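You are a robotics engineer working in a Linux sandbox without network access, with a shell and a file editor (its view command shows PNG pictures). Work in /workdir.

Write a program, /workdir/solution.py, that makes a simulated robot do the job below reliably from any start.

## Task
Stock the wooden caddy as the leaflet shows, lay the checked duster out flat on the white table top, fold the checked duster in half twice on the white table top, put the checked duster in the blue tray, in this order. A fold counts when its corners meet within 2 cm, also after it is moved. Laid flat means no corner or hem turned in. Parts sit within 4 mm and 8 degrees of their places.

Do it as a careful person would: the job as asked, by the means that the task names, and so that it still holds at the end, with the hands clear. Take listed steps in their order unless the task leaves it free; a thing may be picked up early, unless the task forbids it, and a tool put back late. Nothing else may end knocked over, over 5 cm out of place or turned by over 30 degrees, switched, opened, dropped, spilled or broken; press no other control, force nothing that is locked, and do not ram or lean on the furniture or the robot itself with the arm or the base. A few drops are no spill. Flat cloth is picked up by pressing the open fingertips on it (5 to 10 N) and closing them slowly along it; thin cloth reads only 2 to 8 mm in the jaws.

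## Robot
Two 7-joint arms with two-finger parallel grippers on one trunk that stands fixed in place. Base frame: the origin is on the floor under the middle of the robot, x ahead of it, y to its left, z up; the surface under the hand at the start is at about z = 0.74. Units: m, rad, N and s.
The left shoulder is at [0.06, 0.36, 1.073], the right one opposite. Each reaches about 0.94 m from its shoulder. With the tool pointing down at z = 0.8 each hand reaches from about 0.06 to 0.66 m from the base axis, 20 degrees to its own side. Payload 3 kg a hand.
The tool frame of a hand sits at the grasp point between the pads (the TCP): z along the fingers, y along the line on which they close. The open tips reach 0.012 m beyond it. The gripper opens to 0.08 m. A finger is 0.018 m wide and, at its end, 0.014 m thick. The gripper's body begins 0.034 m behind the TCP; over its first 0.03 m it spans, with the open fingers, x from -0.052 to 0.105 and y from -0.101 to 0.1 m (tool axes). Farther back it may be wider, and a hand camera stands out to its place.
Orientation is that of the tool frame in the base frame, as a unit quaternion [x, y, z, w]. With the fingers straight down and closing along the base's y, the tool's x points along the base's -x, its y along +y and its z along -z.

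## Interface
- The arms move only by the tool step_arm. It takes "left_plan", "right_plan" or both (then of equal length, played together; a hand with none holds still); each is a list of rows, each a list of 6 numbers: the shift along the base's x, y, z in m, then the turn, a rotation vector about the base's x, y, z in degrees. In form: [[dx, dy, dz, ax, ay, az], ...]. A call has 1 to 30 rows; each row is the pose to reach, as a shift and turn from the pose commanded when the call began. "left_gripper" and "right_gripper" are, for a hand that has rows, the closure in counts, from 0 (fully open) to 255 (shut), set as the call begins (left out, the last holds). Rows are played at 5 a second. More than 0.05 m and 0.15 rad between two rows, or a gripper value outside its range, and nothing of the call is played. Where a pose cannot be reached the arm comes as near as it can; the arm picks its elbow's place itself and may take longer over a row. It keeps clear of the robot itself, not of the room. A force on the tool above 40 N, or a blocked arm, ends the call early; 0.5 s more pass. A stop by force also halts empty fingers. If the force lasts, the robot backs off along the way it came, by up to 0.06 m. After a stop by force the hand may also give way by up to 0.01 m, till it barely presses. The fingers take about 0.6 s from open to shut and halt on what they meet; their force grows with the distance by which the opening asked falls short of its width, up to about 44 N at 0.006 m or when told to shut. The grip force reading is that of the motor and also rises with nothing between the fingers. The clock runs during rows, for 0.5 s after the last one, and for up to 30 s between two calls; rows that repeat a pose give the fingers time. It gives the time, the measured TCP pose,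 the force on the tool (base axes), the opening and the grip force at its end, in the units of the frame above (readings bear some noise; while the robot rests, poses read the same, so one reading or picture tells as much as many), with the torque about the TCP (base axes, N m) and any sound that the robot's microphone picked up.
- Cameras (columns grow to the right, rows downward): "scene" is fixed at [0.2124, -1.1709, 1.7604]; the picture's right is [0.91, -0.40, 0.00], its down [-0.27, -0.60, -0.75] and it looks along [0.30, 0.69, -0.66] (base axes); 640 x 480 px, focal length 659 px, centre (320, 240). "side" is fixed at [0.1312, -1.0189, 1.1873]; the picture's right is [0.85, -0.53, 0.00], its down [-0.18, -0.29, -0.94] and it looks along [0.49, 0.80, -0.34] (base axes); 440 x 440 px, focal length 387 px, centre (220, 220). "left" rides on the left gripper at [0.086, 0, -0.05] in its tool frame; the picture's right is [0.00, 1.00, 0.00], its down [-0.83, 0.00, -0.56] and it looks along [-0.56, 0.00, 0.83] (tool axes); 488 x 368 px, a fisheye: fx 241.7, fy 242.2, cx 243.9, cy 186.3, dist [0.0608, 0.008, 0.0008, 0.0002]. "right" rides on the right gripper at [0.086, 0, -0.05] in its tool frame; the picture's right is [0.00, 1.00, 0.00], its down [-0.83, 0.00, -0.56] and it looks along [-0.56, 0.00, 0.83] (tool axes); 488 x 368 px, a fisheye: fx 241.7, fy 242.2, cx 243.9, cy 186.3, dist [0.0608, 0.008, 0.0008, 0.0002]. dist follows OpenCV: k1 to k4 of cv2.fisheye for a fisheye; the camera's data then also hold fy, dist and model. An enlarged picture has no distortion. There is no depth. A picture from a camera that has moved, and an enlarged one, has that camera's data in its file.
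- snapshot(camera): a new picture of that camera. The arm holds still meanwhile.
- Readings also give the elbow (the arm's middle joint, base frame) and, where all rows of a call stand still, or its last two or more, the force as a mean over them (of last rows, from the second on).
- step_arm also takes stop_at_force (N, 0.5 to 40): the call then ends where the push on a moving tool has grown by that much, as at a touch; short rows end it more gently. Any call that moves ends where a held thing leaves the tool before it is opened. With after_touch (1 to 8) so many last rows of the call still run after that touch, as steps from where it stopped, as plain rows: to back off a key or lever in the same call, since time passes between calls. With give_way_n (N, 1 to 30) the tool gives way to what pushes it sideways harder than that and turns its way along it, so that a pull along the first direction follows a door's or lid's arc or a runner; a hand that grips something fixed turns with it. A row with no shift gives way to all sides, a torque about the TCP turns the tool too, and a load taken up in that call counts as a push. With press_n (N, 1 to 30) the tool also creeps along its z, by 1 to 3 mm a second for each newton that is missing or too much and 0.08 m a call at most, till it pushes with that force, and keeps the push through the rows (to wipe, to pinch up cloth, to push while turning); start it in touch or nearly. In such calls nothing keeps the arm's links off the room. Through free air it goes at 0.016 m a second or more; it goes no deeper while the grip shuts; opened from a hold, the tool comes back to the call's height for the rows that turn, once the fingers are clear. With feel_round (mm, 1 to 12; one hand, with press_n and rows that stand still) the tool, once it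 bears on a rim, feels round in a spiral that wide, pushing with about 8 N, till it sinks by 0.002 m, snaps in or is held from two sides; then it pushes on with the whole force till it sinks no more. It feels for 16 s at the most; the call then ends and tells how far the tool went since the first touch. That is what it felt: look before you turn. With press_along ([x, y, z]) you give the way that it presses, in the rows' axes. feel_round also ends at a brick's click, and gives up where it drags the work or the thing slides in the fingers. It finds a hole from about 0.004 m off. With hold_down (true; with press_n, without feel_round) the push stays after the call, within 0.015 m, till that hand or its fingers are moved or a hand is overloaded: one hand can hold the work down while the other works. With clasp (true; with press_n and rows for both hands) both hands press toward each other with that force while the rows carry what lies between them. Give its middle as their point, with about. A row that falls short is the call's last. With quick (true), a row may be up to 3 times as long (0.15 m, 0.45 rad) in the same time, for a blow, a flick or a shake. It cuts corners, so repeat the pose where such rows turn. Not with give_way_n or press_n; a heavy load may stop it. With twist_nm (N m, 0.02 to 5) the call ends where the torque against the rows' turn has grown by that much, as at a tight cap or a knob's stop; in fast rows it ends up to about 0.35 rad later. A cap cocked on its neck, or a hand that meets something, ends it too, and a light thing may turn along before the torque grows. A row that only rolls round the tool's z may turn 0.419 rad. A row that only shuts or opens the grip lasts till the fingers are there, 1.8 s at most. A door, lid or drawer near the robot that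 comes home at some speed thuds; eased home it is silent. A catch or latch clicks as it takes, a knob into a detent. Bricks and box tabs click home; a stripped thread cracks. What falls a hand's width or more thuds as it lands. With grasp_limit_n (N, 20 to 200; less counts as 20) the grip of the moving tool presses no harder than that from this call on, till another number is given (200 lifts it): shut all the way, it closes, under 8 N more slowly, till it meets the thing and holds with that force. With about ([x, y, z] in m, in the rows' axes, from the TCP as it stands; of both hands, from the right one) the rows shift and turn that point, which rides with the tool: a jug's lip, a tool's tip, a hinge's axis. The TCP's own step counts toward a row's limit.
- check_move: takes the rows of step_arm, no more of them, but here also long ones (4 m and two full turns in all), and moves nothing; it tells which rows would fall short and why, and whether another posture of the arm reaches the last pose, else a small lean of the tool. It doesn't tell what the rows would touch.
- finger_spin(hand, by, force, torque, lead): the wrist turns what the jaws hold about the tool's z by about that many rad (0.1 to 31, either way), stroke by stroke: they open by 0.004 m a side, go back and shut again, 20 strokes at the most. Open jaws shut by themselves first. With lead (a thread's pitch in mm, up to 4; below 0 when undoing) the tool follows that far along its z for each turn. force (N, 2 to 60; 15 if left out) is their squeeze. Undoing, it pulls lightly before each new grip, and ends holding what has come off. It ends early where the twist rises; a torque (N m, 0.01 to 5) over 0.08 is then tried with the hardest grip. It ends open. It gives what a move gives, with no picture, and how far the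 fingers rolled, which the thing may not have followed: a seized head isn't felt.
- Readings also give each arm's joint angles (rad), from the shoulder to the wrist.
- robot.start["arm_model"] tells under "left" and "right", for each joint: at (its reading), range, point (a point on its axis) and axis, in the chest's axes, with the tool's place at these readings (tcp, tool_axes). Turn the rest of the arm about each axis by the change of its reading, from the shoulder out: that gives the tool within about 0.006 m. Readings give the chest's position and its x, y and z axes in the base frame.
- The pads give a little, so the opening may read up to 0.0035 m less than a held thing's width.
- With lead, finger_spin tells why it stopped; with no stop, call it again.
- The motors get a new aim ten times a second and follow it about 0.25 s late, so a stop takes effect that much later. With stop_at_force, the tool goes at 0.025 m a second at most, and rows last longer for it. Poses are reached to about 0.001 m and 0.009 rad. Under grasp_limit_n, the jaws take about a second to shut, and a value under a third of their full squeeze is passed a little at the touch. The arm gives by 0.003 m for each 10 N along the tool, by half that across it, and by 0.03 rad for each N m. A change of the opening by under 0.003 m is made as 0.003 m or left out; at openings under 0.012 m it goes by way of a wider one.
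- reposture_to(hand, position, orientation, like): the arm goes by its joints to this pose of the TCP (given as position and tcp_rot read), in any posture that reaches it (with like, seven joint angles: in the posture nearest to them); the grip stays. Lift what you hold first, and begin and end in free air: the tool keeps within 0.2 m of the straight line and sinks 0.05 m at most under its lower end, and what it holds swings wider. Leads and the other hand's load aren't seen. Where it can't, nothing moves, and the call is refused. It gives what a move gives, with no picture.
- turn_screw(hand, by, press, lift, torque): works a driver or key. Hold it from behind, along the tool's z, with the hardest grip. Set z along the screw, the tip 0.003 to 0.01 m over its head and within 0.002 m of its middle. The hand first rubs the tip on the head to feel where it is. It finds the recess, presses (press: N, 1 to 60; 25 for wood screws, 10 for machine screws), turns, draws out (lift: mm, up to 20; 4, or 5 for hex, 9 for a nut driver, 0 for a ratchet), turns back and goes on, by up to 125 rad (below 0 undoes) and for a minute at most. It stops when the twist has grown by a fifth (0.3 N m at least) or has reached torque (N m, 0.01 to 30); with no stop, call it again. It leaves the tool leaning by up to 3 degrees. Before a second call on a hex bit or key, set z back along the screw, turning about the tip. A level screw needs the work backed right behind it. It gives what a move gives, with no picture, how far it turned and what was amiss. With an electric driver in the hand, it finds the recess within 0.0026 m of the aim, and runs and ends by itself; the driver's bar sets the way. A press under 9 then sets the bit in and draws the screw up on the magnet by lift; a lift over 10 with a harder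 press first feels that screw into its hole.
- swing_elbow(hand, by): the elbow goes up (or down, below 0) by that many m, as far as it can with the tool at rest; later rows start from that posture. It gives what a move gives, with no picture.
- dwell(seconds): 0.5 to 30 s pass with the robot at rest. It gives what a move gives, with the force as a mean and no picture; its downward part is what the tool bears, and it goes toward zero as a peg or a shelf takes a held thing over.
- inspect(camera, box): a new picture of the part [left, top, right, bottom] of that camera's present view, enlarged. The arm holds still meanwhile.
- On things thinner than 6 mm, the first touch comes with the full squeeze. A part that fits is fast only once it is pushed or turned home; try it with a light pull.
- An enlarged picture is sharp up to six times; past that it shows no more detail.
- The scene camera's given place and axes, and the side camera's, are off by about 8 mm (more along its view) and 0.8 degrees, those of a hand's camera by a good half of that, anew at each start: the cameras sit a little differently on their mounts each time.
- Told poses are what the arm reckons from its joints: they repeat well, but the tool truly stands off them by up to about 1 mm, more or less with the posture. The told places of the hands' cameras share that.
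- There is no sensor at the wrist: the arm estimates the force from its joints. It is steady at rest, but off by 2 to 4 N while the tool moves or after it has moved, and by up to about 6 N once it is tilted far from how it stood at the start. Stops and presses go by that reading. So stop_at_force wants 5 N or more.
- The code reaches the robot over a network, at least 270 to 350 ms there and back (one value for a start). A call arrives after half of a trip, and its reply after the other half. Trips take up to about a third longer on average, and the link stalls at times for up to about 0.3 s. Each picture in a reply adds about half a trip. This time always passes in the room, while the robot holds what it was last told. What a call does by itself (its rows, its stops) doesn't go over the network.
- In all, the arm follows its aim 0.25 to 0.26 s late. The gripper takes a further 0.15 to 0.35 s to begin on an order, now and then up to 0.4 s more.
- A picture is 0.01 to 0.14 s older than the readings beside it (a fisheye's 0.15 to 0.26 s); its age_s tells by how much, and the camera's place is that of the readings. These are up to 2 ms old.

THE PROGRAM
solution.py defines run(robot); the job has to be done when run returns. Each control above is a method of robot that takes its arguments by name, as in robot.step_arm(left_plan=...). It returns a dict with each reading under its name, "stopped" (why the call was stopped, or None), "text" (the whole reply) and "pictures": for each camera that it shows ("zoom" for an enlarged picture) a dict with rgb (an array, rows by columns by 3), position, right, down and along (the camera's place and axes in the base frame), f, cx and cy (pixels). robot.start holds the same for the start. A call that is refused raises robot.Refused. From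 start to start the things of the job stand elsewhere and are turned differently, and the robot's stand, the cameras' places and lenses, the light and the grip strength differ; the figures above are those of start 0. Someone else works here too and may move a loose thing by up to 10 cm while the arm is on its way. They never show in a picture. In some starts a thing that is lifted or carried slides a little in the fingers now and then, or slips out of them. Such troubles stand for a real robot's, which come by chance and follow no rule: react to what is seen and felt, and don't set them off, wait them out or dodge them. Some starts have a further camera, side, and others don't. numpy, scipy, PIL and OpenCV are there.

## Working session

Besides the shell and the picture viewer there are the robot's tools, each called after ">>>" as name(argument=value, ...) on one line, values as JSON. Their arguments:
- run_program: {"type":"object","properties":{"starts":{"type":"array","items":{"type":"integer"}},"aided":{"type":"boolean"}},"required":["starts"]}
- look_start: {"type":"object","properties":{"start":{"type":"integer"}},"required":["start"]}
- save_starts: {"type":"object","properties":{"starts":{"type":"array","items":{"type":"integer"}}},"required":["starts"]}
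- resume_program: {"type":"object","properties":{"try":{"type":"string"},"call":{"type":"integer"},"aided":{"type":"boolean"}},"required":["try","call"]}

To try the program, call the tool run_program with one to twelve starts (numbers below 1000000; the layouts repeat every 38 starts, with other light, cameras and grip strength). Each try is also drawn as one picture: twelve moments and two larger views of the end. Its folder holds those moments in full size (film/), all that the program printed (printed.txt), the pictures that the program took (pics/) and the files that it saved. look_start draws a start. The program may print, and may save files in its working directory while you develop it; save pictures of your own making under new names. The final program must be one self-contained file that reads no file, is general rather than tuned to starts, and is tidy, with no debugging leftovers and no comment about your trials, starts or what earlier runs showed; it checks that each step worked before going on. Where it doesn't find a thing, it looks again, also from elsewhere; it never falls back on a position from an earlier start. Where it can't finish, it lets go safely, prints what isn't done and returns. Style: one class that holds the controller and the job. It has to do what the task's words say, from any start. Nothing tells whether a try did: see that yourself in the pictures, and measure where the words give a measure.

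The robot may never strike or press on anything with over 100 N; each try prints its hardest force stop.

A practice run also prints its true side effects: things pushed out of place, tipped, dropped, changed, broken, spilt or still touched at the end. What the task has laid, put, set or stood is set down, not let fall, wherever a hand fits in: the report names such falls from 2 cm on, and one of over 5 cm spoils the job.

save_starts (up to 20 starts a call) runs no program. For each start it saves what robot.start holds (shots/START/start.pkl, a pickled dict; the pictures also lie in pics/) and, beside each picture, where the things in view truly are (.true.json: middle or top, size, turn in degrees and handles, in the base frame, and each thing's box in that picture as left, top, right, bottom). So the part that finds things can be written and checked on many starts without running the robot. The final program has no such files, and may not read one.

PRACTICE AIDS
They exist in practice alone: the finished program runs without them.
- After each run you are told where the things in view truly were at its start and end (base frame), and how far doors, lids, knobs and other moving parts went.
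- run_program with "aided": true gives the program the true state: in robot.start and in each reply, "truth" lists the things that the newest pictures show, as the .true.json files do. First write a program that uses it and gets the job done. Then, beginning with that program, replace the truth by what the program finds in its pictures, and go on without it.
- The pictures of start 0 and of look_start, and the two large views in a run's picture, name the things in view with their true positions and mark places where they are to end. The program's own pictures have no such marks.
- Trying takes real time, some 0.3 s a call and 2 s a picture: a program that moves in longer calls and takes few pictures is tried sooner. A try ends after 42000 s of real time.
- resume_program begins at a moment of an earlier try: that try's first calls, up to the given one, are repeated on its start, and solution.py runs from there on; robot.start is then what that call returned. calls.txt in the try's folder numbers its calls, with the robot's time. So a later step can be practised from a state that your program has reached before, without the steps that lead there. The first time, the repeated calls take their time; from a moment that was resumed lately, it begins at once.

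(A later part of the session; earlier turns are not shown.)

```bash
cd /workdir && cat src/a_head.py src/b_geometry.py src/c_control.py
```

```text
"""Stock the caddy, lay the duster flat, fold it twice and put it in the tray.

Lengths are in metres and angles in radians, in the base frame unless said
otherwise. A pose is a 4 x 4 matrix; a place on the table is (x, y, yaw).
"""
import itertools
from collections import namedtuple
from contextlib import suppress

import cv2
import numpy as np
from scipy import ndimage
from scipy.optimize import least_squares
from scipy.spatial.transform import Rotation

HANDS = ("left", "right")
OTHER = {"left": "right", "right": "left"}
SIDE = {"left": 1.0, "right": -1.0}
FULL_OPEN = 0.08
CAMERA_SEAT = np.array([0.086, 0.0, -0.05])
STAND_HALF = np.array([0.165, 0.51])
COLUMN_RADIUS = 0.1

TABLE_Z = 0.74
TABLE_HALF = np.array([0.352, 0.685])
WALL_GAP = 0.0
TRAY_HALF = np.array([0.145, 0.1175])
TRAY_HEIGHT = 0.035
TRAY_FLOOR = 0.004
LEAFLET_HALF_WIDTH = 0.21
LEAFLET_HEIGHT = 0.265
LEAFLET_SETBACK = 0.096
LEAFLET_DEPTH = 0.193

HUES = {"red": 2, "amber": 32, "yellow": 49, "green": 141, "blue": 221}
BOARD_HALF = np.array([0.066, 0.126])
BOARD_Z = TABLE_Z + 0.018
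PEG_RADIUS, PEG_Z, DISC_RADIUS = 0.005, TABLE_Z + 0.07, 0.026
HOLE_RADIUS, HOLE_Z, DOT_RADIUS, DOT_X = 0.0173, TABLE_Z + 0.006, 0.0063, -0.056
POST_RADIUS, POST_Z, POST_XY = 0.014, TABLE_Z + 0.08, (-0.031, -0.088)
CARRY_Z = POST_Z + 0.02
JAW_PLAY = 0.011
SPINS = np.radians(np.arange(0, 360, 10))

DUSTER_HALF = np.array([0.207, 0.157])
CHECK = 0.0356
HEM_STRIPE = 0.0055
HEAP_Z = TABLE_Z + 0.07
PINCH_Z = TABLE_Z + 0.014
THINNEST = 0.0012
SLIDE_SPAN, TIP_SPAN, FOLD_SPAN = 0.02, 0.042, 0.048
RETRY_SPANS = (TIP_SPAN, 0.07, 0.052, FULL_OPEN)
INSET = 0.031
NARROWEST = 0.16
LONGEST_HANG = 0.5
DRAG = 0.06
EDGE_GAP = 0.035
PRESS_REACH = 0.41
HOVER = 0.08
GIVE = 0.00055

# A round part: its radius, the radius of its bore, its height, its outer rims as (radius, height),
# how high over its foot it is gripped, and the height at which it enters its seat.
Shape = namedtuple("Shape", "name radius bore height rims grip mouth")
SPOOL = Shape("spool", 0.022, 0.0058, 0.044, ((0.022, 0.0), (0.022, 0.044)), 0.033, PEG_Z)
POT = Shape("pot", 0.018, 0.0, 0.048, ((0.016, 0.002), (0.018, 0.039), (0.018, 0.048)), 0.041, BOARD_Z)
ROLL = Shape("tape roll", 0.027, 0.017, 0.019, ((0.027, 0.0), (0.027, 0.019)), 0.02, POST_Z)

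# A part: where its foot is and which way its axis points. The leaflet's steps give that in the caddy's frame.
Part = namedtuple("Part", "colour shape spot axis", defaults=[(0.0, 0.0, 1.0)])
STOCK = (Part("green", SPOOL, (0.036, -0.093, BOARD_Z)), Part("yellow", SPOOL, (0.036, -0.031, BOARD_Z)),
         Part("red", SPOOL, (0.036, 0.031, BOARD_Z)), Part("white", SPOOL, (0.036, 0.093, BOARD_Z)),
         Part("yellow", POT, (-0.028, -0.019, HOLE_Z)), Part("red", POT, (-0.028, 0.037, HOLE_Z)),
         Part("blue", POT, (-0.028, 0.093, HOLE_Z)),
         *(Part("amber", ROLL, (*POST_XY, BOARD_Z + below * ROLL.height)) for below in range(3)))

# A way to take cloth: how much it promises, the two spots to pinch, how far it will hang, and whether nearly open.
Hold = namedtuple("Hold", "merit spots hang opened")


def unit(vector):
    """The vector (or each vector of an array) scaled to length one."""
    vector = np.asarray(vector, float)
    return vector / np.maximum(np.linalg.norm(vector, axis=-1, keepdims=True), 1e-12)


def length(vector):
    """The length of a vector, or of each vector of an array."""
    return np.linalg.norm(vector, axis=-1)


def heading(angle):
    """The level unit vector of a yaw angle."""
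    return np.stack([np.cos(angle), np.sin(angle)], -1)


def bearing(vector):
    """The yaw angle of a level vector."""
    vector = np.asarray(vector)
    return np.arctan2(vector[..., 1], vector[..., 0])


def leftward(vector):
    """A level vector turned by a quarter turn to the left."""
    return np.stack([-vector[..., 1], vector[..., 0]], -1)


def wrap(angle):
    """The angle brought into -pi to pi."""
    return (angle + np.pi) % (2 * np.pi) - np.pi


def at_height(xy, z):
    """Level points with a height added."""
    xy = np.asarray(xy, float)[..., :2]
    return np.concatenate([xy, np.broadcast_to(z, xy.shape[:-1])[..., None]], -1)


def to_base(place, points):
    """Points given in the frame of a place (or of many places), in the base frame."""
    place, points = np.asarray(place, float), np.asarray(points, float)
    ahead = heading(place[..., 2])
    xy = place[..., :2] + points[..., :1] * ahead + points[..., 1:2] * leftward(ahead)
    return xy if points.shape[-1] == 2 else at_height(xy, points[..., 2])


def to_local(place, points):
    """Level points of the base frame, in the frame of a place."""
    place = np.asarray(place, float)
    offset, ahead = np.asarray(points)[..., :2] - place[..., :2], heading(place[..., 2])
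    return np.stack([(offset * ahead).sum(-1), (offset * leftward(ahead)).sum(-1)], -1)


def within(place, half, points):
    """Which points lie over the rectangle of these half sides at a place."""
    return (np.abs(to_local(place, points)) < half).all(-1)


def rigid(rotation, position):
    """The pose with this rotation matrix and position."""
    result = np.eye(4)
    result[:3, :3], result[:3, 3] = rotation, position
    return result


def upright(position, yaw=0.0):
    """The pose at a position that is only turned about the vertical."""
    return rigid(Rotation.from_rotvec([0.0, 0.0, yaw]).as_matrix(), position)


def transform(frame, points):
    """Points carried along by a pose."""
    return np.asarray(points) @ frame[:3, :3].T + frame[:3, 3]


def tool_pose(position, yaw=0.0, lean=(0.0, 0.0)):
    """A hand with its fingers down, its camera facing yaw and its jaws closing across that.

    lean is a level vector: the fingers point that way, tilted by its length.
    """
    tilt = Rotation.from_rotvec([lean[1], -lean[0], 0.0]) * Rotation.from_rotvec([0.0, 0.0, yaw])
    return rigid(tilt.as_matrix() @ np.diag([-1.0, 1.0, -1.0]), position)


def camera_pose(eye, yaw, lean):
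    """The tool pose, turned as in tool_pose, that has the hand's camera at eye."""
    pose = tool_pose(eye, yaw, lean)
    return rigid(pose[:3, :3], transform(pose, -CAMERA_SEAT))


def shifted(pose, up=0.0, level=(0.0, 0.0)):
    """The pose moved upward and along a level vector."""
    return rigid(pose[:3, :3], pose[:3, 3] + [level[0], level[1], up])


def turn_between(first, second):
    """The rotation vectors that take the first poses' axes to the second's."""
    change = second[..., :3, :3] @ np.swapaxes(first[..., :3, :3], -1, -2)
    return Rotation.from_matrix(change.reshape(-1, 3, 3)).as_rotvec().reshape(change.shape[:-1])


def subdivide(paths, step, swing):
    """Paths (per hand: alternatives x waypoints) cut into short moves that keep in step."""
    pieces = {hand: [path[:, :1]] for hand, path in paths.items()}
    for k in range(1, next(iter(paths.values())).shape[1]):
        legs = {hand: (path[:, k, :3, 3] - path[:, k - 1, :3, 3], turn_between(path[:, k - 1], path[:, k]))
                for hand, path in paths.items()}
        count = 1 + int(max(max(length(shift).max() / step, length(turn).max() / swing)
                            for shift, turn in legs.values()))
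        for hand, (shift, turn) in legs.items():
            for share in np.arange(1, count + 1) / count:
                poses = paths[hand][:, k - 1].copy()
                poses[:, :3, :3] = Rotation.from_rotvec(share * turn).as_matrix() @ poses[:, :3, :3]
                poses[:, :3, 3] += share * shift
                pieces[hand].append(poses[:, None])
    return {hand: np.concatenate(poses, 1) for hand, poses in pieces.items()}


def block(place, half, top, radius=0.0):
    """An obstacle: a box with rounded upright edges that stands on the floor."""
    return np.array([*place, *half, radius, top], float)


def side_gap(obstacle, points):
    """The level distance of points from an obstacle, below zero inside it."""
    beyond = np.abs(to_local(obstacle[:3], points)) - obstacle[3:5]
    return length(np.maximum(beyond, 0)) + np.minimum(beyond.max(-1), 0) - obstacle[5]


def gap(obstacles, points):
    """The distance of points from the nearest obstacle, below zero inside one."""
    least = np.full(points.shape[:-1], 1.0)
    for obstacle in obstacles:
        near = points[..., 2] < obstacle[6] + 0.12
        aside, above = side_gap(obstacle, points[near]), points[near][:, 2] - obstacle[6]
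        distance = np.hypot(np.maximum(aside, 0), np.maximum(above, 0)) + np.minimum(np.maximum(aside, above), 0)
        least[near] = np.minimum(least[near], distance)
    return least


def rectangle(half):
    """The corners of a rectangle about the origin, anticlockwise."""
    return np.array([[1, 1], [-1, 1], [-1, -1], [1, -1]]) * np.asarray(half, float)


def along_sides(corners, count=24):
    """Points spread over the sides of a polygon: the first of each side, then the second, and so on."""
    return np.concatenate(np.linspace(corners, np.roll(corners, -1, 0), count))


def grid(*axes):
    """All combinations of the values on the axes, one a row."""
    return np.stack(np.meshgrid(*axes, indexing="ij"), -1).reshape(-1, len(axes))


def project(view, points):
    """The pixels at which a view shows points."""
    local = (np.asarray(points) - view["frame"][:3, 3]) @ view["frame"][:3, :3]
    if view["dist"] is None:
        scale = 1 / np.maximum(local[..., 2], 1e-4)
    else:
        radius = np.maximum(np.hypot(local[..., 0], local[..., 1]), 1e-9)
        angle = np.arctan2(radius, local[..., 2])
        scale = angle * np.polyval([*view["dist"][::-1], 1.0], angle ** 2) / radius
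    return view["centre"] + view["focal"] * local[..., :2] * scale[..., None]


def sight_lines(view, pixels):
    """The directions in which a view's pixels look."""
    flat = (np.asarray(pixels, float) - view["centre"]) / view["focal"]
    if view["dist"] is None:
        local = unit(at_height(flat, 1.0))
    else:
        angles = np.linspace(0, 1.6, 800)
        angle = np.interp(length(flat), angles * np.polyval([*view["dist"][::-1], 1.0], angles ** 2), angles)
        local = at_height(unit(flat) * np.sin(angle)[..., None], np.cos(angle))
    return local @ view["frame"][:3, :3].T


def ground(view):
    """Where the sight line of each pixel of a view meets the plane of the table."""
    rows, columns = view["image"].shape[:2]
    lines = sight_lines(view, np.stack(np.meshgrid(np.arange(columns), np.arange(rows)), -1))
    eye = view["frame"][:3, 3]
    return eye + lines * (TABLE_Z - eye[2]) / np.minimum(lines[..., 2:], -0.01)


def sample(view, points, image=None):
    """What a view (or an image made of it) shows at points; NaN where they are hidden."""
    image = view["image"] if image is None else image
    pixels = project(view, points).astype(np.float32)
    count = pixels.size // 2
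    rows = np.resize(pixels, (count // 1024 + 1, 1024, 2))
    values = cv2.remap(image, rows, None, cv2.INTER_LINEAR, borderValue=(np.nan,) * 4)
    return values.reshape(-1, *image.shape[2:])[:count].reshape(*pixels.shape[:-1], *image.shape[2:])


def level_grid(centre, reach, step, z):
    """A square raster of points about a centre; columns run along x and rows along y."""
    ticks = np.arange(-round(reach / step), round(reach / step) + 1) * step
    return at_height(np.stack(np.meshgrid(ticks, ticks), -1) + np.asarray(centre)[:2], z)


def lightness(image):
    """High on the table and on most things on it, low on the green walls and the dark floor."""
    red, green, blue = np.moveaxis(np.log(image + 8), -1, 0)
    return np.maximum(red, blue) - 5 * np.clip(np.minimum(green - red, 3 * (green - blue)), 0, 0.2)


def blueness(image):
    """High on what is blue."""
    return 2 * np.clip(np.log((image[..., 2] + 8) / (image[..., :2].max(-1) + 8)), 0, 0.5)


def tint(image, colour):
    """From 0 to 1: how clearly each pixel has a colour. White stands for any light grey."""
    hue, saturation, value = np.moveaxis(cv2.cvtColor(np.nan_to_num(image), cv2.COLOR_RGB2HSV), -1, 0)
    if colour == "white":
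        share = np.clip((0.25 - saturation) / 0.1, 0, 1) * np.clip((value - 70) / 40, 0, 1)
    else:
        least = 0.25 if colour == "amber" else 0.35
        off = np.abs((hue - HUES[colour] + 180) % 360 - 180)
        share = np.clip((saturation - least) / 0.15, 0, 1) * np.clip((11 - off) / 4, 0, 1) * (value > 25)
    return np.where(np.isfinite(image[..., 0]), share, np.nan).astype(np.float32)


def redness(image):
    """High on what is red or pink, as three in four of the duster's checks are; about zero on the table."""
    red, green, blue = np.moveaxis(np.log(image + 8), -1, 0)
    return red - green - np.abs(green - blue)


def reddish(image):
    """From 0 to 1: how clearly each pixel is red or pink, as three in four of the duster's checks are."""
    red, green, blue = np.moveaxis(np.log(image + 8), -1, 0)
    return np.clip((red - green - 1.5 * np.abs(green - blue) - 0.05) / 0.08, 0, 1)


def disc(radius):
    """A round brush of a radius in pixels."""
    return cv2.getStructuringElement(cv2.MORPH_ELLIPSE, (2 * radius + 1,) * 2)


def largest_patch(mask, reach):
    """The rows and columns of the border of a mask's largest patch, gaps of a reach (in pixels) closed."""
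    borders, _ = cv2.findContours(cv2.morphologyEx(mask, cv2.MORPH_CLOSE, disc(reach)), cv2.RETR_EXTERNAL,
                                  cv2.CHAIN_APPROX_NONE)
    return tuple(max(borders, key=cv2.contourArea, default=np.zeros((0, 1, 2), int))[::-1, 0, ::-1].T)


def evenly(loop, step):
    """Points a step apart along a closed line, slightly smoothed."""
    loop = ndimage.gaussian_filter1d(loop, 1.5, axis=0, mode="wrap")
    loop = np.vstack([loop, loop[:1]])
    run = np.r_[0.0, np.cumsum(length(np.diff(loop, axis=0)))]
    return np.transpose([np.interp(np.arange(0, run[-1], step), run, axis) for axis in loop.T])


def hull_line(outline):
    """The outline with its bays bridged."""
    hull = outline[cv2.convexHull(np.float32(outline), returnPoints=False)[:, 0]]
    return np.vstack([np.linspace(start, end, 1 + int(length(end - start) / 0.002), endpoint=False)
                      for start, end in zip(hull, np.roll(hull, -1, 0))])


def line_through(points):
    """The middle of points and the way, from the first toward the last, of the line that fits them best."""
    way = np.linalg.svd(points - points.mean(0), full_matrices=False)[2][0]
    return points.mean(0), way * np.sign(way @ (points[-1] - points[0]))


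def crossing(first, second):
    """Where two level lines, each a point and a way, meet."""
    return first[0] + first[1] * np.linalg.lstsq(np.c_[first[1], -second[1]], second[0] - first[0], rcond=None)[0][0]


def tips_of(outline):
    """The tips of an outline, as rows of x, y, the yaw that each points to and its angle.

    A tip with square sides is taken to be where they meet, for a cream check there is not in the outline.
    """
    ahead, behind = (unit(np.roll(outline, -reach, 0) - outline) for reach in (25, -25))
< truncated lines 363-741 >
...n HANDS}, [], 1.0
            for hand, goal in order:
                room, route = self.route(hand, postures, goal)
                postures[hand], least = goal, min(least, room)
                stations += [(hand, posture) for posture in route]
            if least >= most:
                best, most = stations, least + 0.003
            if most > 0.02:
                break
        return best

    def travel(self, *orders):
        """Take the arms through free air by one of orders. Where they are hemmed in, they draw back first."""
        for _ in range(3):
            stations = self.stations(orders)
            if stations is not None:
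                try:
                    for hand, posture in stations:
                        self.reposture(hand, posture)
                    return
                except RuntimeError as trouble:
                    if not isinstance(trouble.__cause__, self.robot.Refused):
                        raise
            self.draw_back()
        raise RuntimeError("the arms have no free way")

    def draw_back(self):
        """Raise the hands over the things on the table and take them a little toward where they wait."""
        paths = {}
        for hand, posture in self.rest.items():
            way, up = (self.flange(hand, posture[None])[0] - self.aim[hand])[:2, 3], max(CARRY_Z - self.aim[hand][2, 3], 0)
            paths[hand] = [shifted(self.aim[hand], up), shifted(self.aim[hand], up + 0.02, min(length(way), 0.08) * unit(way))]
        if paths:
            self.move(paths)

    def reposture(self, hand, posture):
        """Turn an arm's joints evenly to a posture, in two legs if the tool would swing wide."""
        joints = np.linspace(self.joints(hand), posture, 13)
        poses = self.flange(hand, joints)
        tips = poses[:, :3, 3]
        if (min(tips[[0, -1], 2]) - tips[:, 2].min() > 0.035
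                or length(tips - np.linspace(tips[0], tips[-1], 13)).max() > 0.15):
            self.reposture(hand, joints[6])
        reply = self.order("reposture_to", hand=hand, position=tips[-1].tolist(), like=posture.tolist(),
                           orientation=Rotation.from_matrix(poses[-1, :3, :3]).as_quat().tolist())
        self.aim[hand] = self.pose(hand) if reply["stopped"] else poses[-1]
        if reply["stopped"]:
            raise RuntimeError(reply["stopped"])

    def park(self, hand):
        """Draw an arm back to its own side, clear of the work."""
        if hand not in self.rest:
            shoulder, side = self.arms[hand]["points"][0, :2], SIDE[hand]
            choices = [(abs(swing - 0.6) + 4 * reach,
                        [tool_pose(at_height(shoulder + reach * heading(side * swing), TABLE_Z + 0.3), side * swing)])
                       for swing in np.arange(-0.6, 0.9, 0.15) for reach in (0.33, 0.39)]
            found = self.plan({hand: choices}, margin=0.04)
            if found is None:
                raise RuntimeError(f"the {hand} arm has no place to wait")
            self.rest[hand] = found[hand]["posture"]
        self.travel([(hand, self.rest[hand])])

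    # ------------------------------------------------------------ arm model and planning

    def arm_model(self, hand):
        """The joints of an arm in the base frame, and balls that fill its links."""
        told = self.robot.start["arm_model"][hand]
        chest = rigid(np.transpose(self.robot.start["chest axes"]), self.robot.start["chest position"])
        points, axes = transform(chest, told["point"]), unit(np.array(told["axis"]) @ chest[:3, :3].T)
        tool = chest @ rigid(Rotation.from_matrix(np.transpose(told["tool_axes"])).as_matrix(), told["tcp"])
        upper = unit(points[2] - points[1])
        fore = axes[4] * np.sign(axes[4] @ (points[4] - points[3]))
        inward, fingers = -SIDE[hand] * axes[5], tool[:3, 2]
        hub = tool[:3, 3] + fingers * ((points[5] - tool[:3, 3]) @ fingers)
        balls = [(2, points[1] + along * upper, 0.06) for along in (0.12, 0.22)]
        balls += [(3, points[3] + across * axes[3], 0.057) for across in (-0.06, 0.0, 0.06)]
        balls += [(4, points[4] - back * fore + across * inward, radius) for back, across, radius in (
            (0.29, 0.0, 0.06), (0.22, 0.0, 0.06), (0.17, 0.045, 0.05), (0.12, 0.075, 0.038),
            (0.07, 0.085, 0.038), (0.0, 0.08, 0.052), (0.0, 0.04, 0.05), (0.0, -0.005, 0.05))]
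        balls += [(5, hub + along * fingers, 0.047) for along in (-0.035, 0.0, 0.04, 0.075)]
        low, high = np.transpose(told["range"])
        return {"zero": np.array(told["at"]), "low": low + 0.04, "high": high - 0.04, "points": points, "axes": axes,
                "tool": tool, "links": np.array([ball[0] for ball in balls]),
                "balls": np.array([[*ball[1], ball[2]] for ball in balls])}

    @staticmethod
    def gripper_balls(opening):
        """Balls (x, y, z, radius in the tool frame) that fill the gripper; the fingers come first."""
        fingers = [(0.0, side * (opening / 2 + out), z, radius)
                   for out, z, radius in ((0.007, 0.004, 0.0085), (0.008, -0.008, 0.009),
                                          (0.013, -0.02, 0.01), (0.016, -0.032, 0.012)) for side in (-1, 1)]
        body = [(0.0, y, -0.057, 0.023) for y in np.linspace(-0.081, 0.081, 9)]
        body += [(0.0, y, -0.09, 0.026) for y in np.linspace(-0.078, 0.078, 5)]
        fittings = [(-0.034, 0.0, -0.064, 0.024), (0.089, 0.0, -0.067, 0.021), (0.056, 0.0, -0.087, 0.014),
                    (-0.048, 0.048, -0.135, 0.026), (-0.048, -0.048, -0.135, 0.026)]
        return np.array(fingers + body + fittings)

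    def link_frames(self, hand, joints):
        """How each link has moved from the model's posture, for rows of joint angles."""
        arm = self.arms[hand]
        turns = (joints - arm["zero"])[..., None] * arm["axes"]
        frames = np.zeros((len(joints), 7, 4, 4))
        frames[..., :3, :3] = Rotation.from_rotvec(turns.reshape(-1, 3)).as_matrix().reshape(-1, 7, 3, 3)
        frames[..., :3, 3] = arm["points"] - np.einsum("nkij,kj->nki", frames[..., :3, :3], arm["points"])
        frames[..., 3, 3] = 1
        for k in range(1, 7):
            frames[:, k] = frames[:, k - 1] @ frames[:, k]
        return frames

    def flange(self, hand, joints):
        """The tool poses for rows of joint angles."""
        return self.link_frames(hand, joints)[:, 6] @ self.arms[hand]["tool"]

    def body(self, hand, joints, opening, laden=False):
        """Centres (per row of joint angles) and radii of the balls of gripper, arm and, if laden, what it holds."""
        arm, gripper = self.arms[hand], self.gripper_balls(opening)
        gripper = np.vstack([gripper, self.load[hand]]) if laden else gripper
        centres = np.vstack([transform(arm["tool"], gripper[:, :3]), arm["balls"][:, :3]])
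        frames = self.link_frames(hand, joints)[:, np.r_[np.full(len(gripper), 6), arm["links"]], :3]
        return (np.einsum("nkij,kj->nki", frames[..., :3], centres) + frames[..., 3],
                np.r_[gripper[:, 3], arm["balls"][:, 3]])

    def solve(self, hand, joints, goals, rounds):
        """Move rows of joint angles by the least change toward poses; also tells which get there."""
        arm = self.arms[hand]
        for remaining in range(rounds, -1, -1):
            frames = self.link_frames(hand, joints)
            tools = frames[:, 6] @ arm["tool"]
            error = np.hstack([goals[:, :3, 3] - tools[:, :3, 3], 0.3 * turn_between(tools, goals)])
            if remaining == 0 or np.abs(error).max() < 1e-5:
                break
            axes = np.einsum("nkij,kj->nki", frames[..., :3, :3], arm["axes"])
            points = np.einsum("nkij,kj->nki", frames[..., :3, :3], arm["points"]) + frames[..., :3, 3]
            rates = np.concatenate([np.cross(axes, tools[:, None, :3, 3] - points), 0.3 * axes], 2)
            normal = rates.transpose(0, 2, 1) @ rates + 1e-4 * np.eye(6)
            change = (rates @ np.linalg.solve(normal, error[..., None]))[..., 0]
            change /= np.maximum(np.abs(change).max(1, keepdims=True) / 0.5, 1)
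            joints = np.clip(joints + change, arm["low"], arm["high"])
        wrist = frames[:, 4, :3, :3] @ arm["points"][4] + frames[:, 4, :3, 3]
        return joints, (length(error) < 0.001) & (length(wrist - arm["points"][0]) < 0.711)

    def obstacles(self, without=None):
        """All that the arms must keep off but the table top; without is a part to leave out."""
        found = [block([*to_base(self.table, way * (TABLE_HALF + WALL_GAP + 2)), self.table[2]], (2, 2), 3.0)
                 for way in np.eye(2)]
        if self.leaflet is None:
            found.append(block([*to_base(self.table, [0.22, 0]), self.table[2]], (0.12, TABLE_HALF[1]),
                               TABLE_Z + LEAFLET_HEIGHT))
        for share in np.linspace(0, 1, 8, endpoint=False) if self.leaflet is not None else ():
            front = share * LEAFLET_SETBACK
            found.append(block([*to_base(self.leaflet, [(front + LEAFLET_DEPTH) / 2, 0]), self.leaflet[2]],
                               ((LEAFLET_DEPTH - front) / 2, LEAFLET_HALF_WIDTH),
                               TABLE_Z + (share + 0.125) * LEAFLET_HEIGHT))
        for way in np.vstack([np.eye(2), -np.eye(2)]) if self.tray is not None else ():
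            found.append(block([*to_base(self.tray, way * (TRAY_HALF - 0.002)), self.tray[2]],
                               np.where(way, 0.002, TRAY_HALF), TABLE_Z + TRAY_HEIGHT))
        return found + self.caddy_obstacles(without)

    def room(self, centres, radii, obstacles):
        """How far rows of balls keep from obstacles, from the robot's stand and, the fingers apart, from the table."""
        tops = gap([block(self.table, TABLE_HALF, TABLE_Z), block((0, 0, 0), STAND_HALF, TABLE_Z + 0.01)], centres) - radii
        columns = [block([*arm["points"][0, :2], 0], (0, 0), arm["points"][0, 2] - 0.1, COLUMN_RADIUS)
                   for arm in self.arms.values()]
        return np.minimum((gap([*obstacles, *columns], centres) - radii).min(-1), tops[..., 8:].min(-1))

    @staticmethod
    def room_between(first, second):
        """How far two arms, each given as centres and radii, keep apart beyond what the robot demands."""
        distance = length(first[0][..., :, None, :] - second[0][..., None, :, :])
        return (distance - first[1][:, None] - second[1]).min((-1, -2)) - 0.025

    def route_room(self, hand, postures, other):
        """The least room on an arm's way by the joints through postures, the other arm being in a posture."""
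        joints = np.vstack([np.linspace(start, end, 24) for start, end in zip(postures, postures[1:])])
        centres, radii = body = self.body(hand, joints, self.opening(hand), laden=True)
        return min(self.room(*body, self.obstacles()).min(), (centres[..., 2] - radii).min() - TABLE_Z,
                   self.room_between(body, self.body(OTHER[hand], other[None], FULL_OPEN)).min())

    def trace(self, hand, paths, elbows):
        """The joint angles along finely cut paths, and which of the paths the arm can follow."""
        side, first = SIDE[hand], paths[:, 0]
        toward = bearing(first[:, :2, 3] - 0.2 * first[:, :2, 2] - self.arms[hand]["points"][0, :2])
        roll = side * (bearing(first[:, :2, 1] - leftward(first[:, :2, 0])) - np.pi / 2 - toward)
        middle = (self.arms[hand]["low"][6] + self.arms[hand]["high"][6]) / 2
        joints = np.tile([0.0, 0.4, 0.0, 1.9, 0.0, 0.9, 0.0], (len(paths), 1))
        joints[:, 0], joints[:, 2] = -side * toward - 0.8 * elbows, elbows
        joints[:, 6] = middle + wrap(roll - middle)
        joints, able = self.solve(hand, joints, first, 14)
        course = np.repeat(joints[:, None], paths.shape[1], 1)
        for k in range(1, paths.shape[1]):
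            live = np.flatnonzero(able)
            if len(live):
                course[live, k], able[live] = self.solve(hand, course[live, k - 1], paths[live, k], 3)
        return course, able

    def plan(self, choices, opening=FULL_OPEN, margin=0.01, obstacles=None):
        """The cheapest of each hand's (cost, waypoints) choices that the arms can follow together.

        Gives, per hand, the choice's index, path, cost and starting posture, or None.
        """
        obstacles = self.obstacles() if obstacles is None else obstacles
        fine = subdivide({hand: np.array([path for _, path in options]) for hand, options in choices.items()},
                         0.06, 0.35)
        ranked = {}
        for hand, options in choices.items():
            index, elbows = np.tile(np.arange(len(options)), 3), np.repeat([0.0, -0.7, 0.7], len(options))
            course, able = self.trace(hand, fine[hand][index], elbows)
            if not able.any():
                return None
            course, index, elbows = course[able], index[able], elbows[able]
            centres, radii = self.body(hand, course.reshape(-1, 7), opening)
            centres = centres.reshape(*course.shape[:2], -1, 3)
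            room = self.room(centres, radii, obstacles).min(1)
            cost = (np.array([options[i][0] for i in index]) + 0.2 * np.abs(elbows)
                    + 40 * np.maximum(margin + 0.012 - room, 0) + 0.02 * length(course[:, 0] - self.joints(hand)))
            ranked[hand] = [{"index": index[i], "path": options[index[i]][1], "cost": cost[i],
                             "posture": course[i, 0], "body": (centres[i], radii)}
                            for i in np.argsort(cost) if room[i] >= margin][:40]
        for picks in sorted(itertools.product(*ranked.values()), key=lambda ps: sum(p["cost"] for p in ps)):
            bodies = [pick["body"] for pick in picks]
            idle = OTHER[next(iter(choices))]
            if len(picks) == 1:
                bodies.append(self.body(idle, self.rest.get(idle, self.joints(idle))[None], FULL_OPEN))
            if self.room_between(*[(c[:1], r) for c, r in bodies]).min() > 0.005 \
                    and self.room_between(*bodies).min() > 0.005:
                return dict(zip(choices, picks))
        return None

    @staticmethod
    def cost_of(plan):
        """What a plan costs in all."""
        return sum(way["cost"] for way in plan.values())

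    def cheapest(self, plans):
        """The cheapest of plans, of which some may be None."""
        best = min(filter(None, plans), key=self.cost_of, default=None)
        if best is None:
            raise RuntimeError("no hand can get there")
        return best

    def take_up(self, plan):
        """Bring the arms to the start of a plan; an arm that has no part in it waits aside."""
        for hand in HANDS:
            if hand not in plan:
                self.park(hand)
        orders = list(itertools.permutations([(hand, way["posture"]) for hand, way in plan.items()]))
        self.travel(*orders, *([(order[-1][0], self.rest[order[-1][0]]), *order] for order in orders))
```

```bash
cd /workdir && sed -n 280,565p src/b_geometry.py
```

```text
    A tip with square sides is taken to be where they meet, for a cream check there is not in the outline.
    """
    ahead, behind = (unit(np.roll(outline, -reach, 0) - outline) for reach in (25, -25))
    angles, tips = (bearing(behind) - bearing(ahead)) % (2 * np.pi), []
    for k in np.flatnonzero((angles == ndimage.minimum_filter1d(angles, 51, mode="wrap")) & (angles < 2.35)):
        sides = [line_through(outline[(k + way * np.arange(9, 42)) % len(outline)]) for way in (1, -1)]
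        corner, cosine = crossing(*sides), sides[0][1] @ sides[1][1]
        if abs(cosine) < 0.4 and length(corner - outline[k]) < 0.02:
            tips.append([*corner, bearing(-sides[0][1] - sides[1][1]), np.arccos(cosine)])
        else:
            tips.append([*outline[k], bearing(-ahead[k] - behind[k]), angles[k]])
    return np.reshape(tips, (-1, 4))


def hem_marks(view, outline):
    """Along an outline: about 1 on a red hem, -1 on a cream one, and unsteady on a fold.

    The first stripe runs along every hem at the same distance from it.
    """
    ways = ndimage.uniform_filter1d(np.roll(outline, -9, 0) - np.roll(outline, 9, 0), 9, axis=0, mode="wrap")
    places = np.c_[ndimage.uniform_filter1d(outline, 17, axis=0, mode="wrap"), bearing(ways)]
    patch = CHECK * grid(np.arange(-3.5, 4) / 8, np.arange(1, 13) / 12)
    points = at_height(to_base(places[:, None], patch), TABLE_Z + 0.004)
    tones = np.nan_to_num(sample(view, points, redness(view["image"])))
    return (tones * np.cos(2 * np.pi * (patch[:, 1] - HEM_STRIPE) / CHECK)).mean(1) / (0.45 * tones.std() + 1e-6)


def stripes_along(view, start, end):
    """The duster's stripes about a line, as a complex number.

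    Its size, up to about 1, tells how well they run along the line, and its angle where a red one lies to the left.
    """
    offsets = CHECK * np.arange(-7.5, 8) / 8
    points = np.linspace(start, end, 40) + offsets[:, None, None] * unit(leftward(end - start))
    tones = np.nan_to_num(redness(sample(view, at_height(points, TABLE_Z + 0.004))))
    return (tones.mean(1) * np.exp(2j * np.pi * offsets / CHECK)).mean() / (0.45 * tones.std() + 1e-6)


def stripe_border(view, spot, way):
    """The point beside a spot that lies on the nearest border between two stripes that run a way."""
    phase = np.angle(-stripes_along(view, spot, spot + CHECK * way) ** 2)
    return spot + leftward(way) * CHECK * phase / (4 * np.pi)


def hems_of(outline, marks):
    """The stretches of hem in an outline: their points, and at which of their two ends they meet another squarely."""
    kinds = np.round(ndimage.median_filter(marks, 21, mode="wrap")).clip(-1, 1)
    square, cut = np.zeros(len(outline), bool), 0
    for tip in tips_of(outline):
        cut = length(outline - tip[:2]).argmin()
        sides = (cut + np.outer([1, -1], np.arange(30))) % len(outline)
        kinds[sides[:, :15]], kinds[cut] = kinds[sides[:, 15:16]], 0
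        square[sides[:, 1]] = abs(tip[3] - np.pi / 2) < 0.45 and np.abs(marks[sides[:, 14:]].mean(1)).min() > 0.55
    runs = [list(run) for kind, run in itertools.groupby(np.roll(np.arange(len(outline)), -cut), kinds.item) if kind]
    return [(outline[run], square[[run[0], run[-1]]]) for run in runs]


def share_open(outline):
    """The share of the whole duster that an outline takes in."""
    return cv2.contourArea(np.float32(outline)) / np.prod(2 * DUSTER_HALF)


def holds_of(view, outline, marks, table):
    """Ways to take cloth with two hands, so that it hangs more open: by a hem, the more of it the better, or by tips."""
    holds = []
    opened = share_open(outline) > 0.7 and within(table, TABLE_HALF + 0.002, outline).mean() > 0.9
    for points, square in hems_of(outline, marks):
        run = length(np.diff(points[::5], axis=0)).sum() + 0.014
        overhangs = ~within(table, TABLE_HALF - 0.008, points[[0, -1]])
        whole, square = np.abs(run - 2 * DUSTER_HALF).min() < 0.018 or overhangs.sum() == 1, square | (overhangs > overhangs[::-1])
        merit, square = 0.3 + 2.5 * run + 0.6 * square.sum() + 0.5 * whole, square & (whole or not square.all())
        spare = length(points[0] - points[-1]) - NARROWEST - INSET * square.sum()
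        insets = np.where(square, INSET, min(spare / max(2 - square.sum(), 1), 0.055))
        if spare > 0 and insets.min() > 0.006 and not overhangs.all():
            ends = [way[int(inset / 0.002) - 2:][:16] for way, inset in zip((points, points[::-1]), insets)]
            spots = [end[0] + side * INSET * unit(leftward(end[-1] - end[0])) for end, side in zip(ends, (1, -1))]
            hang = np.interp(run, [0.3, 0.33, 0.34, 0.4], [0.365, 0.365, 0.29, 0.265])
            holds.append(Hold(merit, np.array(spots), hang, opened and run > 0.295))
    for pair in itertools.combinations(tips_of(outline), 2):
        spots = np.array([to_base(tip[:3], [-0.04, 0.0]) for tip in pair])
        aside = (outline - pair[0][:2]) @ unit(leftward(pair[1] - pair[0]))
        span, overlap = length(spots[0] - spots[1]), min(aside.max(), -aside.min())
        if span > NARROWEST + overlap:
            weave = max(abs(stripes_along(view, *np.linspace(pair[0][:2], end, 7)[[1, -2]]))
                        for end in pair[1][:2] + np.outer([-0.05, 0.0, 0.05], leftward(pair[1] - pair[0])))
            merit = 1.25 + span - 0.2 * (pair[0][3] + pair[1][3]) - 2.5 * overlap + 0.7 * weave
            holds.append(Hold(merit, spots, np.interp(span, [0.27, 0.3, 0.42], [0.36, 0.28, 0.25]), False))
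    return holds


def sheet_fit(outline, half):
    """The place at which a rectangle of these half sides covers an outline and runs along most of it."""
    def rate(places, step):
        beyond = (np.abs(to_local(places[:, None], outline[::4])) - half).max(-1) / (step + 0.004)
        return np.exp(-beyond ** 2) - (beyond > 1)

    offsets = np.linspace(-0.05, 0.05, 11)
    places = grid(offsets, offsets, np.arange(0, np.pi, 0.05)) + [*(outline.min(0) + outline.max(0)) / 2, 0]
    return best_place(rate, places, 0.01, 0.001, length(half))[0]


def corners_of(outline, half):
    """The corners, anticlockwise, at which the four sides of a sheet meet; its first side spans half[0] twice."""
    outline = hull_line(outline)
    local = to_local(sheet_fit(outline, half), outline)
    local = (local - local.min(0)) / np.ptp(local, axis=0) - 0.5
    sides = [line_through(outline[(local @ way > 0) & (np.abs(local @ leftward(way)) < 0.8 * (local @ way))])
             for way in heading(np.arange(4) * np.pi / 2)]
    return np.array([crossing(sides[k], sides[k - 3]) for k in range(4)])


def lies_flat(outline, marks, slack):
    """Whether an outline is four whole, straight hems with their corners, give or take slack."""
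    corners = corners_of(outline, DUSTER_HALF)
    excess = length(corners - np.roll(corners, -1, 0)) - np.tile(2 * DUSTER_HALF, 2)
    ways = outline - along_sides(corners, 14)[:, None]
    misses, marks = length(ways).min(1), marks[length(ways).argmin(1)].reshape(-1, 4)[1:-1]
    print("  lies", np.round(np.r_[excess, misses[:4].max(), misses[4:-4].max()] * 1000), marks.mean(0).round(2))
    return (np.abs(excess - 0.002).max() < 0.012 + slack and misses.max() < 0.012 + slack / 4
            and (marks.mean(0)[:2] * marks.mean(0)[2:]).max() < -0.4)


def tracks_of(grip, rows):
    """Each hand's rows of x, y, yaw and z, as a grip (each hand's place in it) goes along rows."""
    return {hand: np.c_[to_base(rows[:, :3], place[:2]), rows[:, 2] + place[2], rows[:, 3]]
            for hand, place in grip.items()}


def ring_mean(image, inner, outer):
    """At each pixel, the mean of an image between two radii (in pixels)."""
    distance = length(level_grid((0, 0), outer + 1, 1, 0))
    ring = np.clip(np.minimum(outer - distance, distance - inner) + 0.5, 0, 1)
    return cv2.filter2D(image, -1, ring / ring.sum())


def circle(centre, radius, count=40):
    """Points on a level circle."""
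    return np.asarray(centre) + at_height(radius * heading(np.linspace(0, 2 * np.pi, count, endpoint=False)), 0.0)


def rim(centre, radius, count=40):
    """Short strokes (pairs of points) along a level circle."""
    points = circle(centre, radius, count)
    return np.stack([points, points + 0.01 * at_height(leftward(points - centre), 0.0)], 1)


def pose_of(part):
    """The pose of a part (or of many), with z along its axis and y level."""
    axis = unit(part.axis)
    across = at_height(leftward(heading(bearing(axis))), 0.0)
    pose = np.tile(np.eye(4), (*axis.shape[:-1], 1, 1))
    pose[..., :3, :] = np.stack([np.cross(across, axis), across, axis, part.spot], -1)
    return pose


def middle_of(part):
    """The middle of a part."""
    return part.spot + unit(part.axis) * part.shape.height / 2


def flipped(part):
    """A part turned end over end."""
    return part._replace(spot=2 * middle_of(part) - part.spot, axis=-unit(part.axis))


def stands(part):
    """Whether a part stands upright on the table."""
    return part.axis[2] > 0.99 and part.spot[2] < TABLE_Z + 0.002


def hull_of(part, margin=0.003):
    """Points that span a part (or each of many)."""
    points = np.vstack([circle([0, 0, up + np.sign(up - 0.01) * margin], radius + margin, 24)
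                        for radius, up in part.shape.rims])
    pose = pose_of(part)
    return points @ np.swapaxes(pose[..., :3, :3], -1, -2) + pose[..., None, :3, 3]


def block_of(part):
    """A part as an obstacle."""
    rise, level, (_, radius, _, height, *_) = abs(part.axis[2]), length(part.axis[:2]), part.shape
    return block([*middle_of(part)[:2], bearing(part.axis)], (level * height / 2, (1 - rise) * radius),
                 middle_of(part)[2] + rise * height / 2 + level * radius, rise * radius)


def hull_of_block(obstacle, margin=0.003):
    """Points that span what stands of an obstacle above the table."""
    rounded = circle([0, 0, 0], obstacle[5] + margin, 12)[:, :2]
    outline = to_base(obstacle[:3], np.concatenate(along_sides(rectangle(obstacle[3:5]), 6)[:, None] + rounded))
    return np.vstack([at_height(outline, TABLE_Z), at_height(outline, obstacle[6] + margin)])


def covered(view, hulls):
    """The pixels of a view that convex bodies, each given by points, take up."""
    mask = np.zeros(view["image"].shape[:2], np.uint8)
    for points in hulls:
        pixels = np.clip(np.round(project(view, points)), -5000, 5000).astype(np.int32)
        cv2.fillConvexPoly(mask, cv2.convexHull(pixels), 1)
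    return mask > 0


def outline_match(views, silhouettes, parts):
    """Up to 1 for each of many parts: how well its outlines fill the silhouettes of views."""
    total, hulls = np.zeros(len(parts.spot)), hull_of(parts, 0.0)
    for view, layer in zip(views, silhouettes):
        for k, outline in enumerate(np.int32(4 * project(view, hulls) - 6)):
            mask = cv2.fillConvexPoly(np.zeros(layer.shape, np.uint8), cv2.convexHull(outline), 1, shift=4)
            total[k] += layer[mask > 0].sum()
    return total / max(sum(layer[layer > 0].sum() for layer in silhouettes), 1)


def edge_ways(image):
    """At each pixel, a vector at twice the angle of the edges about it, and as long (up to 1) as they are clear."""
    down, right = np.gradient(cv2.GaussianBlur(np.log(image.mean(-1) + 20), (0, 0), 2))
    down, right = (slope - cv2.GaussianBlur(slope, (0, 0), 6) for slope in (down, right))
    sums = cv2.GaussianBlur(np.dstack([down ** 2 - right ** 2, -2 * down * right, down ** 2 + right ** 2]), (0, 0), 2)
    return np.nan_to_num(sums[..., :2] / (sums[..., 2:] + 2e-5))


def ridge_match(views, ways, spools):
    """Up to 1 for each of many spools: how well its ridges, rims and bore run along the edges of views."""
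    strokes = np.vstack([rim([0, 0, up], SPOOL.radius - 0.002, 20) for up in np.linspace(0.003, 0.041, 7)])
    normals = at_height(unit(strokes[:, 0, :2]), 0.0)
    for up, radius in itertools.product((0.0, SPOOL.height), (SPOOL.radius, SPOOL.bore)):
        strokes = np.vstack([strokes, rim([0, 0, up], radius, 20)])
        normals = np.vstack([normals, np.tile([0.0, 0.0, np.sign(up - 0.01)], (20, 1))])
    pose, total, weight = pose_of(spools), 0.0, 0.0
    strokes = np.einsum("nij,mkj->nmki", pose[:, :3, :3], strokes) + pose[:, None, None, :3, 3]
    normals = np.einsum("nij,mj->nmi", pose[:, :3, :3], normals)
    for view, layer in zip(views, ways):
        facing = np.clip(3 * (unit(view["frame"][:3, 3] - strokes[:, :, 0]) * normals).sum(-1), 0, 1)
        doubled = heading(2 * bearing(np.diff(project(view, strokes), axis=2)[:, :, 0]))
        total += (facing * np.nansum(sample(view, strokes[:, :, 0], layer) * doubled, -1)).sum(1)
        weight += facing.sum(1)
    return total / weight


def best_place(rate, places, step, finest, size):
    """Search from places, about step apart, for the one that rate(places, step) likes best.

    rate gives a row of marks for each place. Gives the place and its marks.
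    """
    while True:
        marks = rate(places, step)
        order = np.argsort(-marks.sum(1))
        if step < finest:
            return places[order[0]], marks[order[0]]
        step /= 1.6
        nearby = grid(*[np.linspace(-step, step, 4)] * 3) / [1, 1, size]
        places = (places[order[:16], None] + nearby).reshape(-1, 3)


def fit_edges(view, strokes, pose, freedom, reaches=(6, 4, 2.5, 2)):
    """Move a body till its edges, given as strokes in its own frame, lie on those of a view.

    freedom tells how far it may shift along and turn about its own axes; reaches are in pixels.
    Gives its pose and the share of the strokes in sight that lie on an edge.
    """
    image, free = view["image"] - 0.55 * view["image"].mean(-1, keepdims=True), np.flatnonzero(freedom)

    def posed(amounts):
        change = np.zeros(6)
        change[free] = amounts * np.asarray(freedom)[free]
        return pose @ rigid(Rotation.from_rotvec(change[3:]).as_matrix(), change[:3])

    def misses(amounts, points, edges, normals):
        return np.r_[((project(view, transform(posed(amounts), points)) - edges) * normals).sum(1), 0.3 * amounts]

    amounts = np.zeros(len(free))
    for reach in reaches:
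        pixels, ticks = project(view, transform(posed(amounts), strokes)), np.arange(-reach, reach + 0.1, 0.25)
        normals = unit(leftward(pixels[:, 1] - pixels[:, 0]))
        ahead, behind = (cv2.remap(image, np.float32(pixels[:, :1] + (ticks + way)[:, None] * normals[:, None]),
                                   None, cv2.INTER_LINEAR, borderValue=(np.nan,) * 4) for way in (1.0, -1.0))
        steps = length(ahead - behind)
        seen, steps = np.isfinite(steps).all(1), np.nan_to_num(steps)
        peaks = ticks[steps.argmax(1)]
        weights = np.maximum(steps - 0.7 * steps.max(1, keepdims=True), 0) * (np.abs(ticks - peaks[:, None]) < 1.6)
        edges = pixels[:, 0] + (weights @ ticks / (weights.sum(1) + 1e-9))[:, None] * normals
        clear = seen & (steps.max(1) > 3.5) & (np.abs(peaks) < reach)
        best = least_squares(misses, amounts, args=(strokes[clear, 0], edges[clear], normals[clear]),
                             loss="cauchy", f_scale=reach / 8, max_nfev=20)
        amounts = best.x
    return posed(amounts), (np.abs(best.fun[:clear.sum()]) < 0.7).sum() / max(seen.sum(), 0.3 * len(strokes))
```

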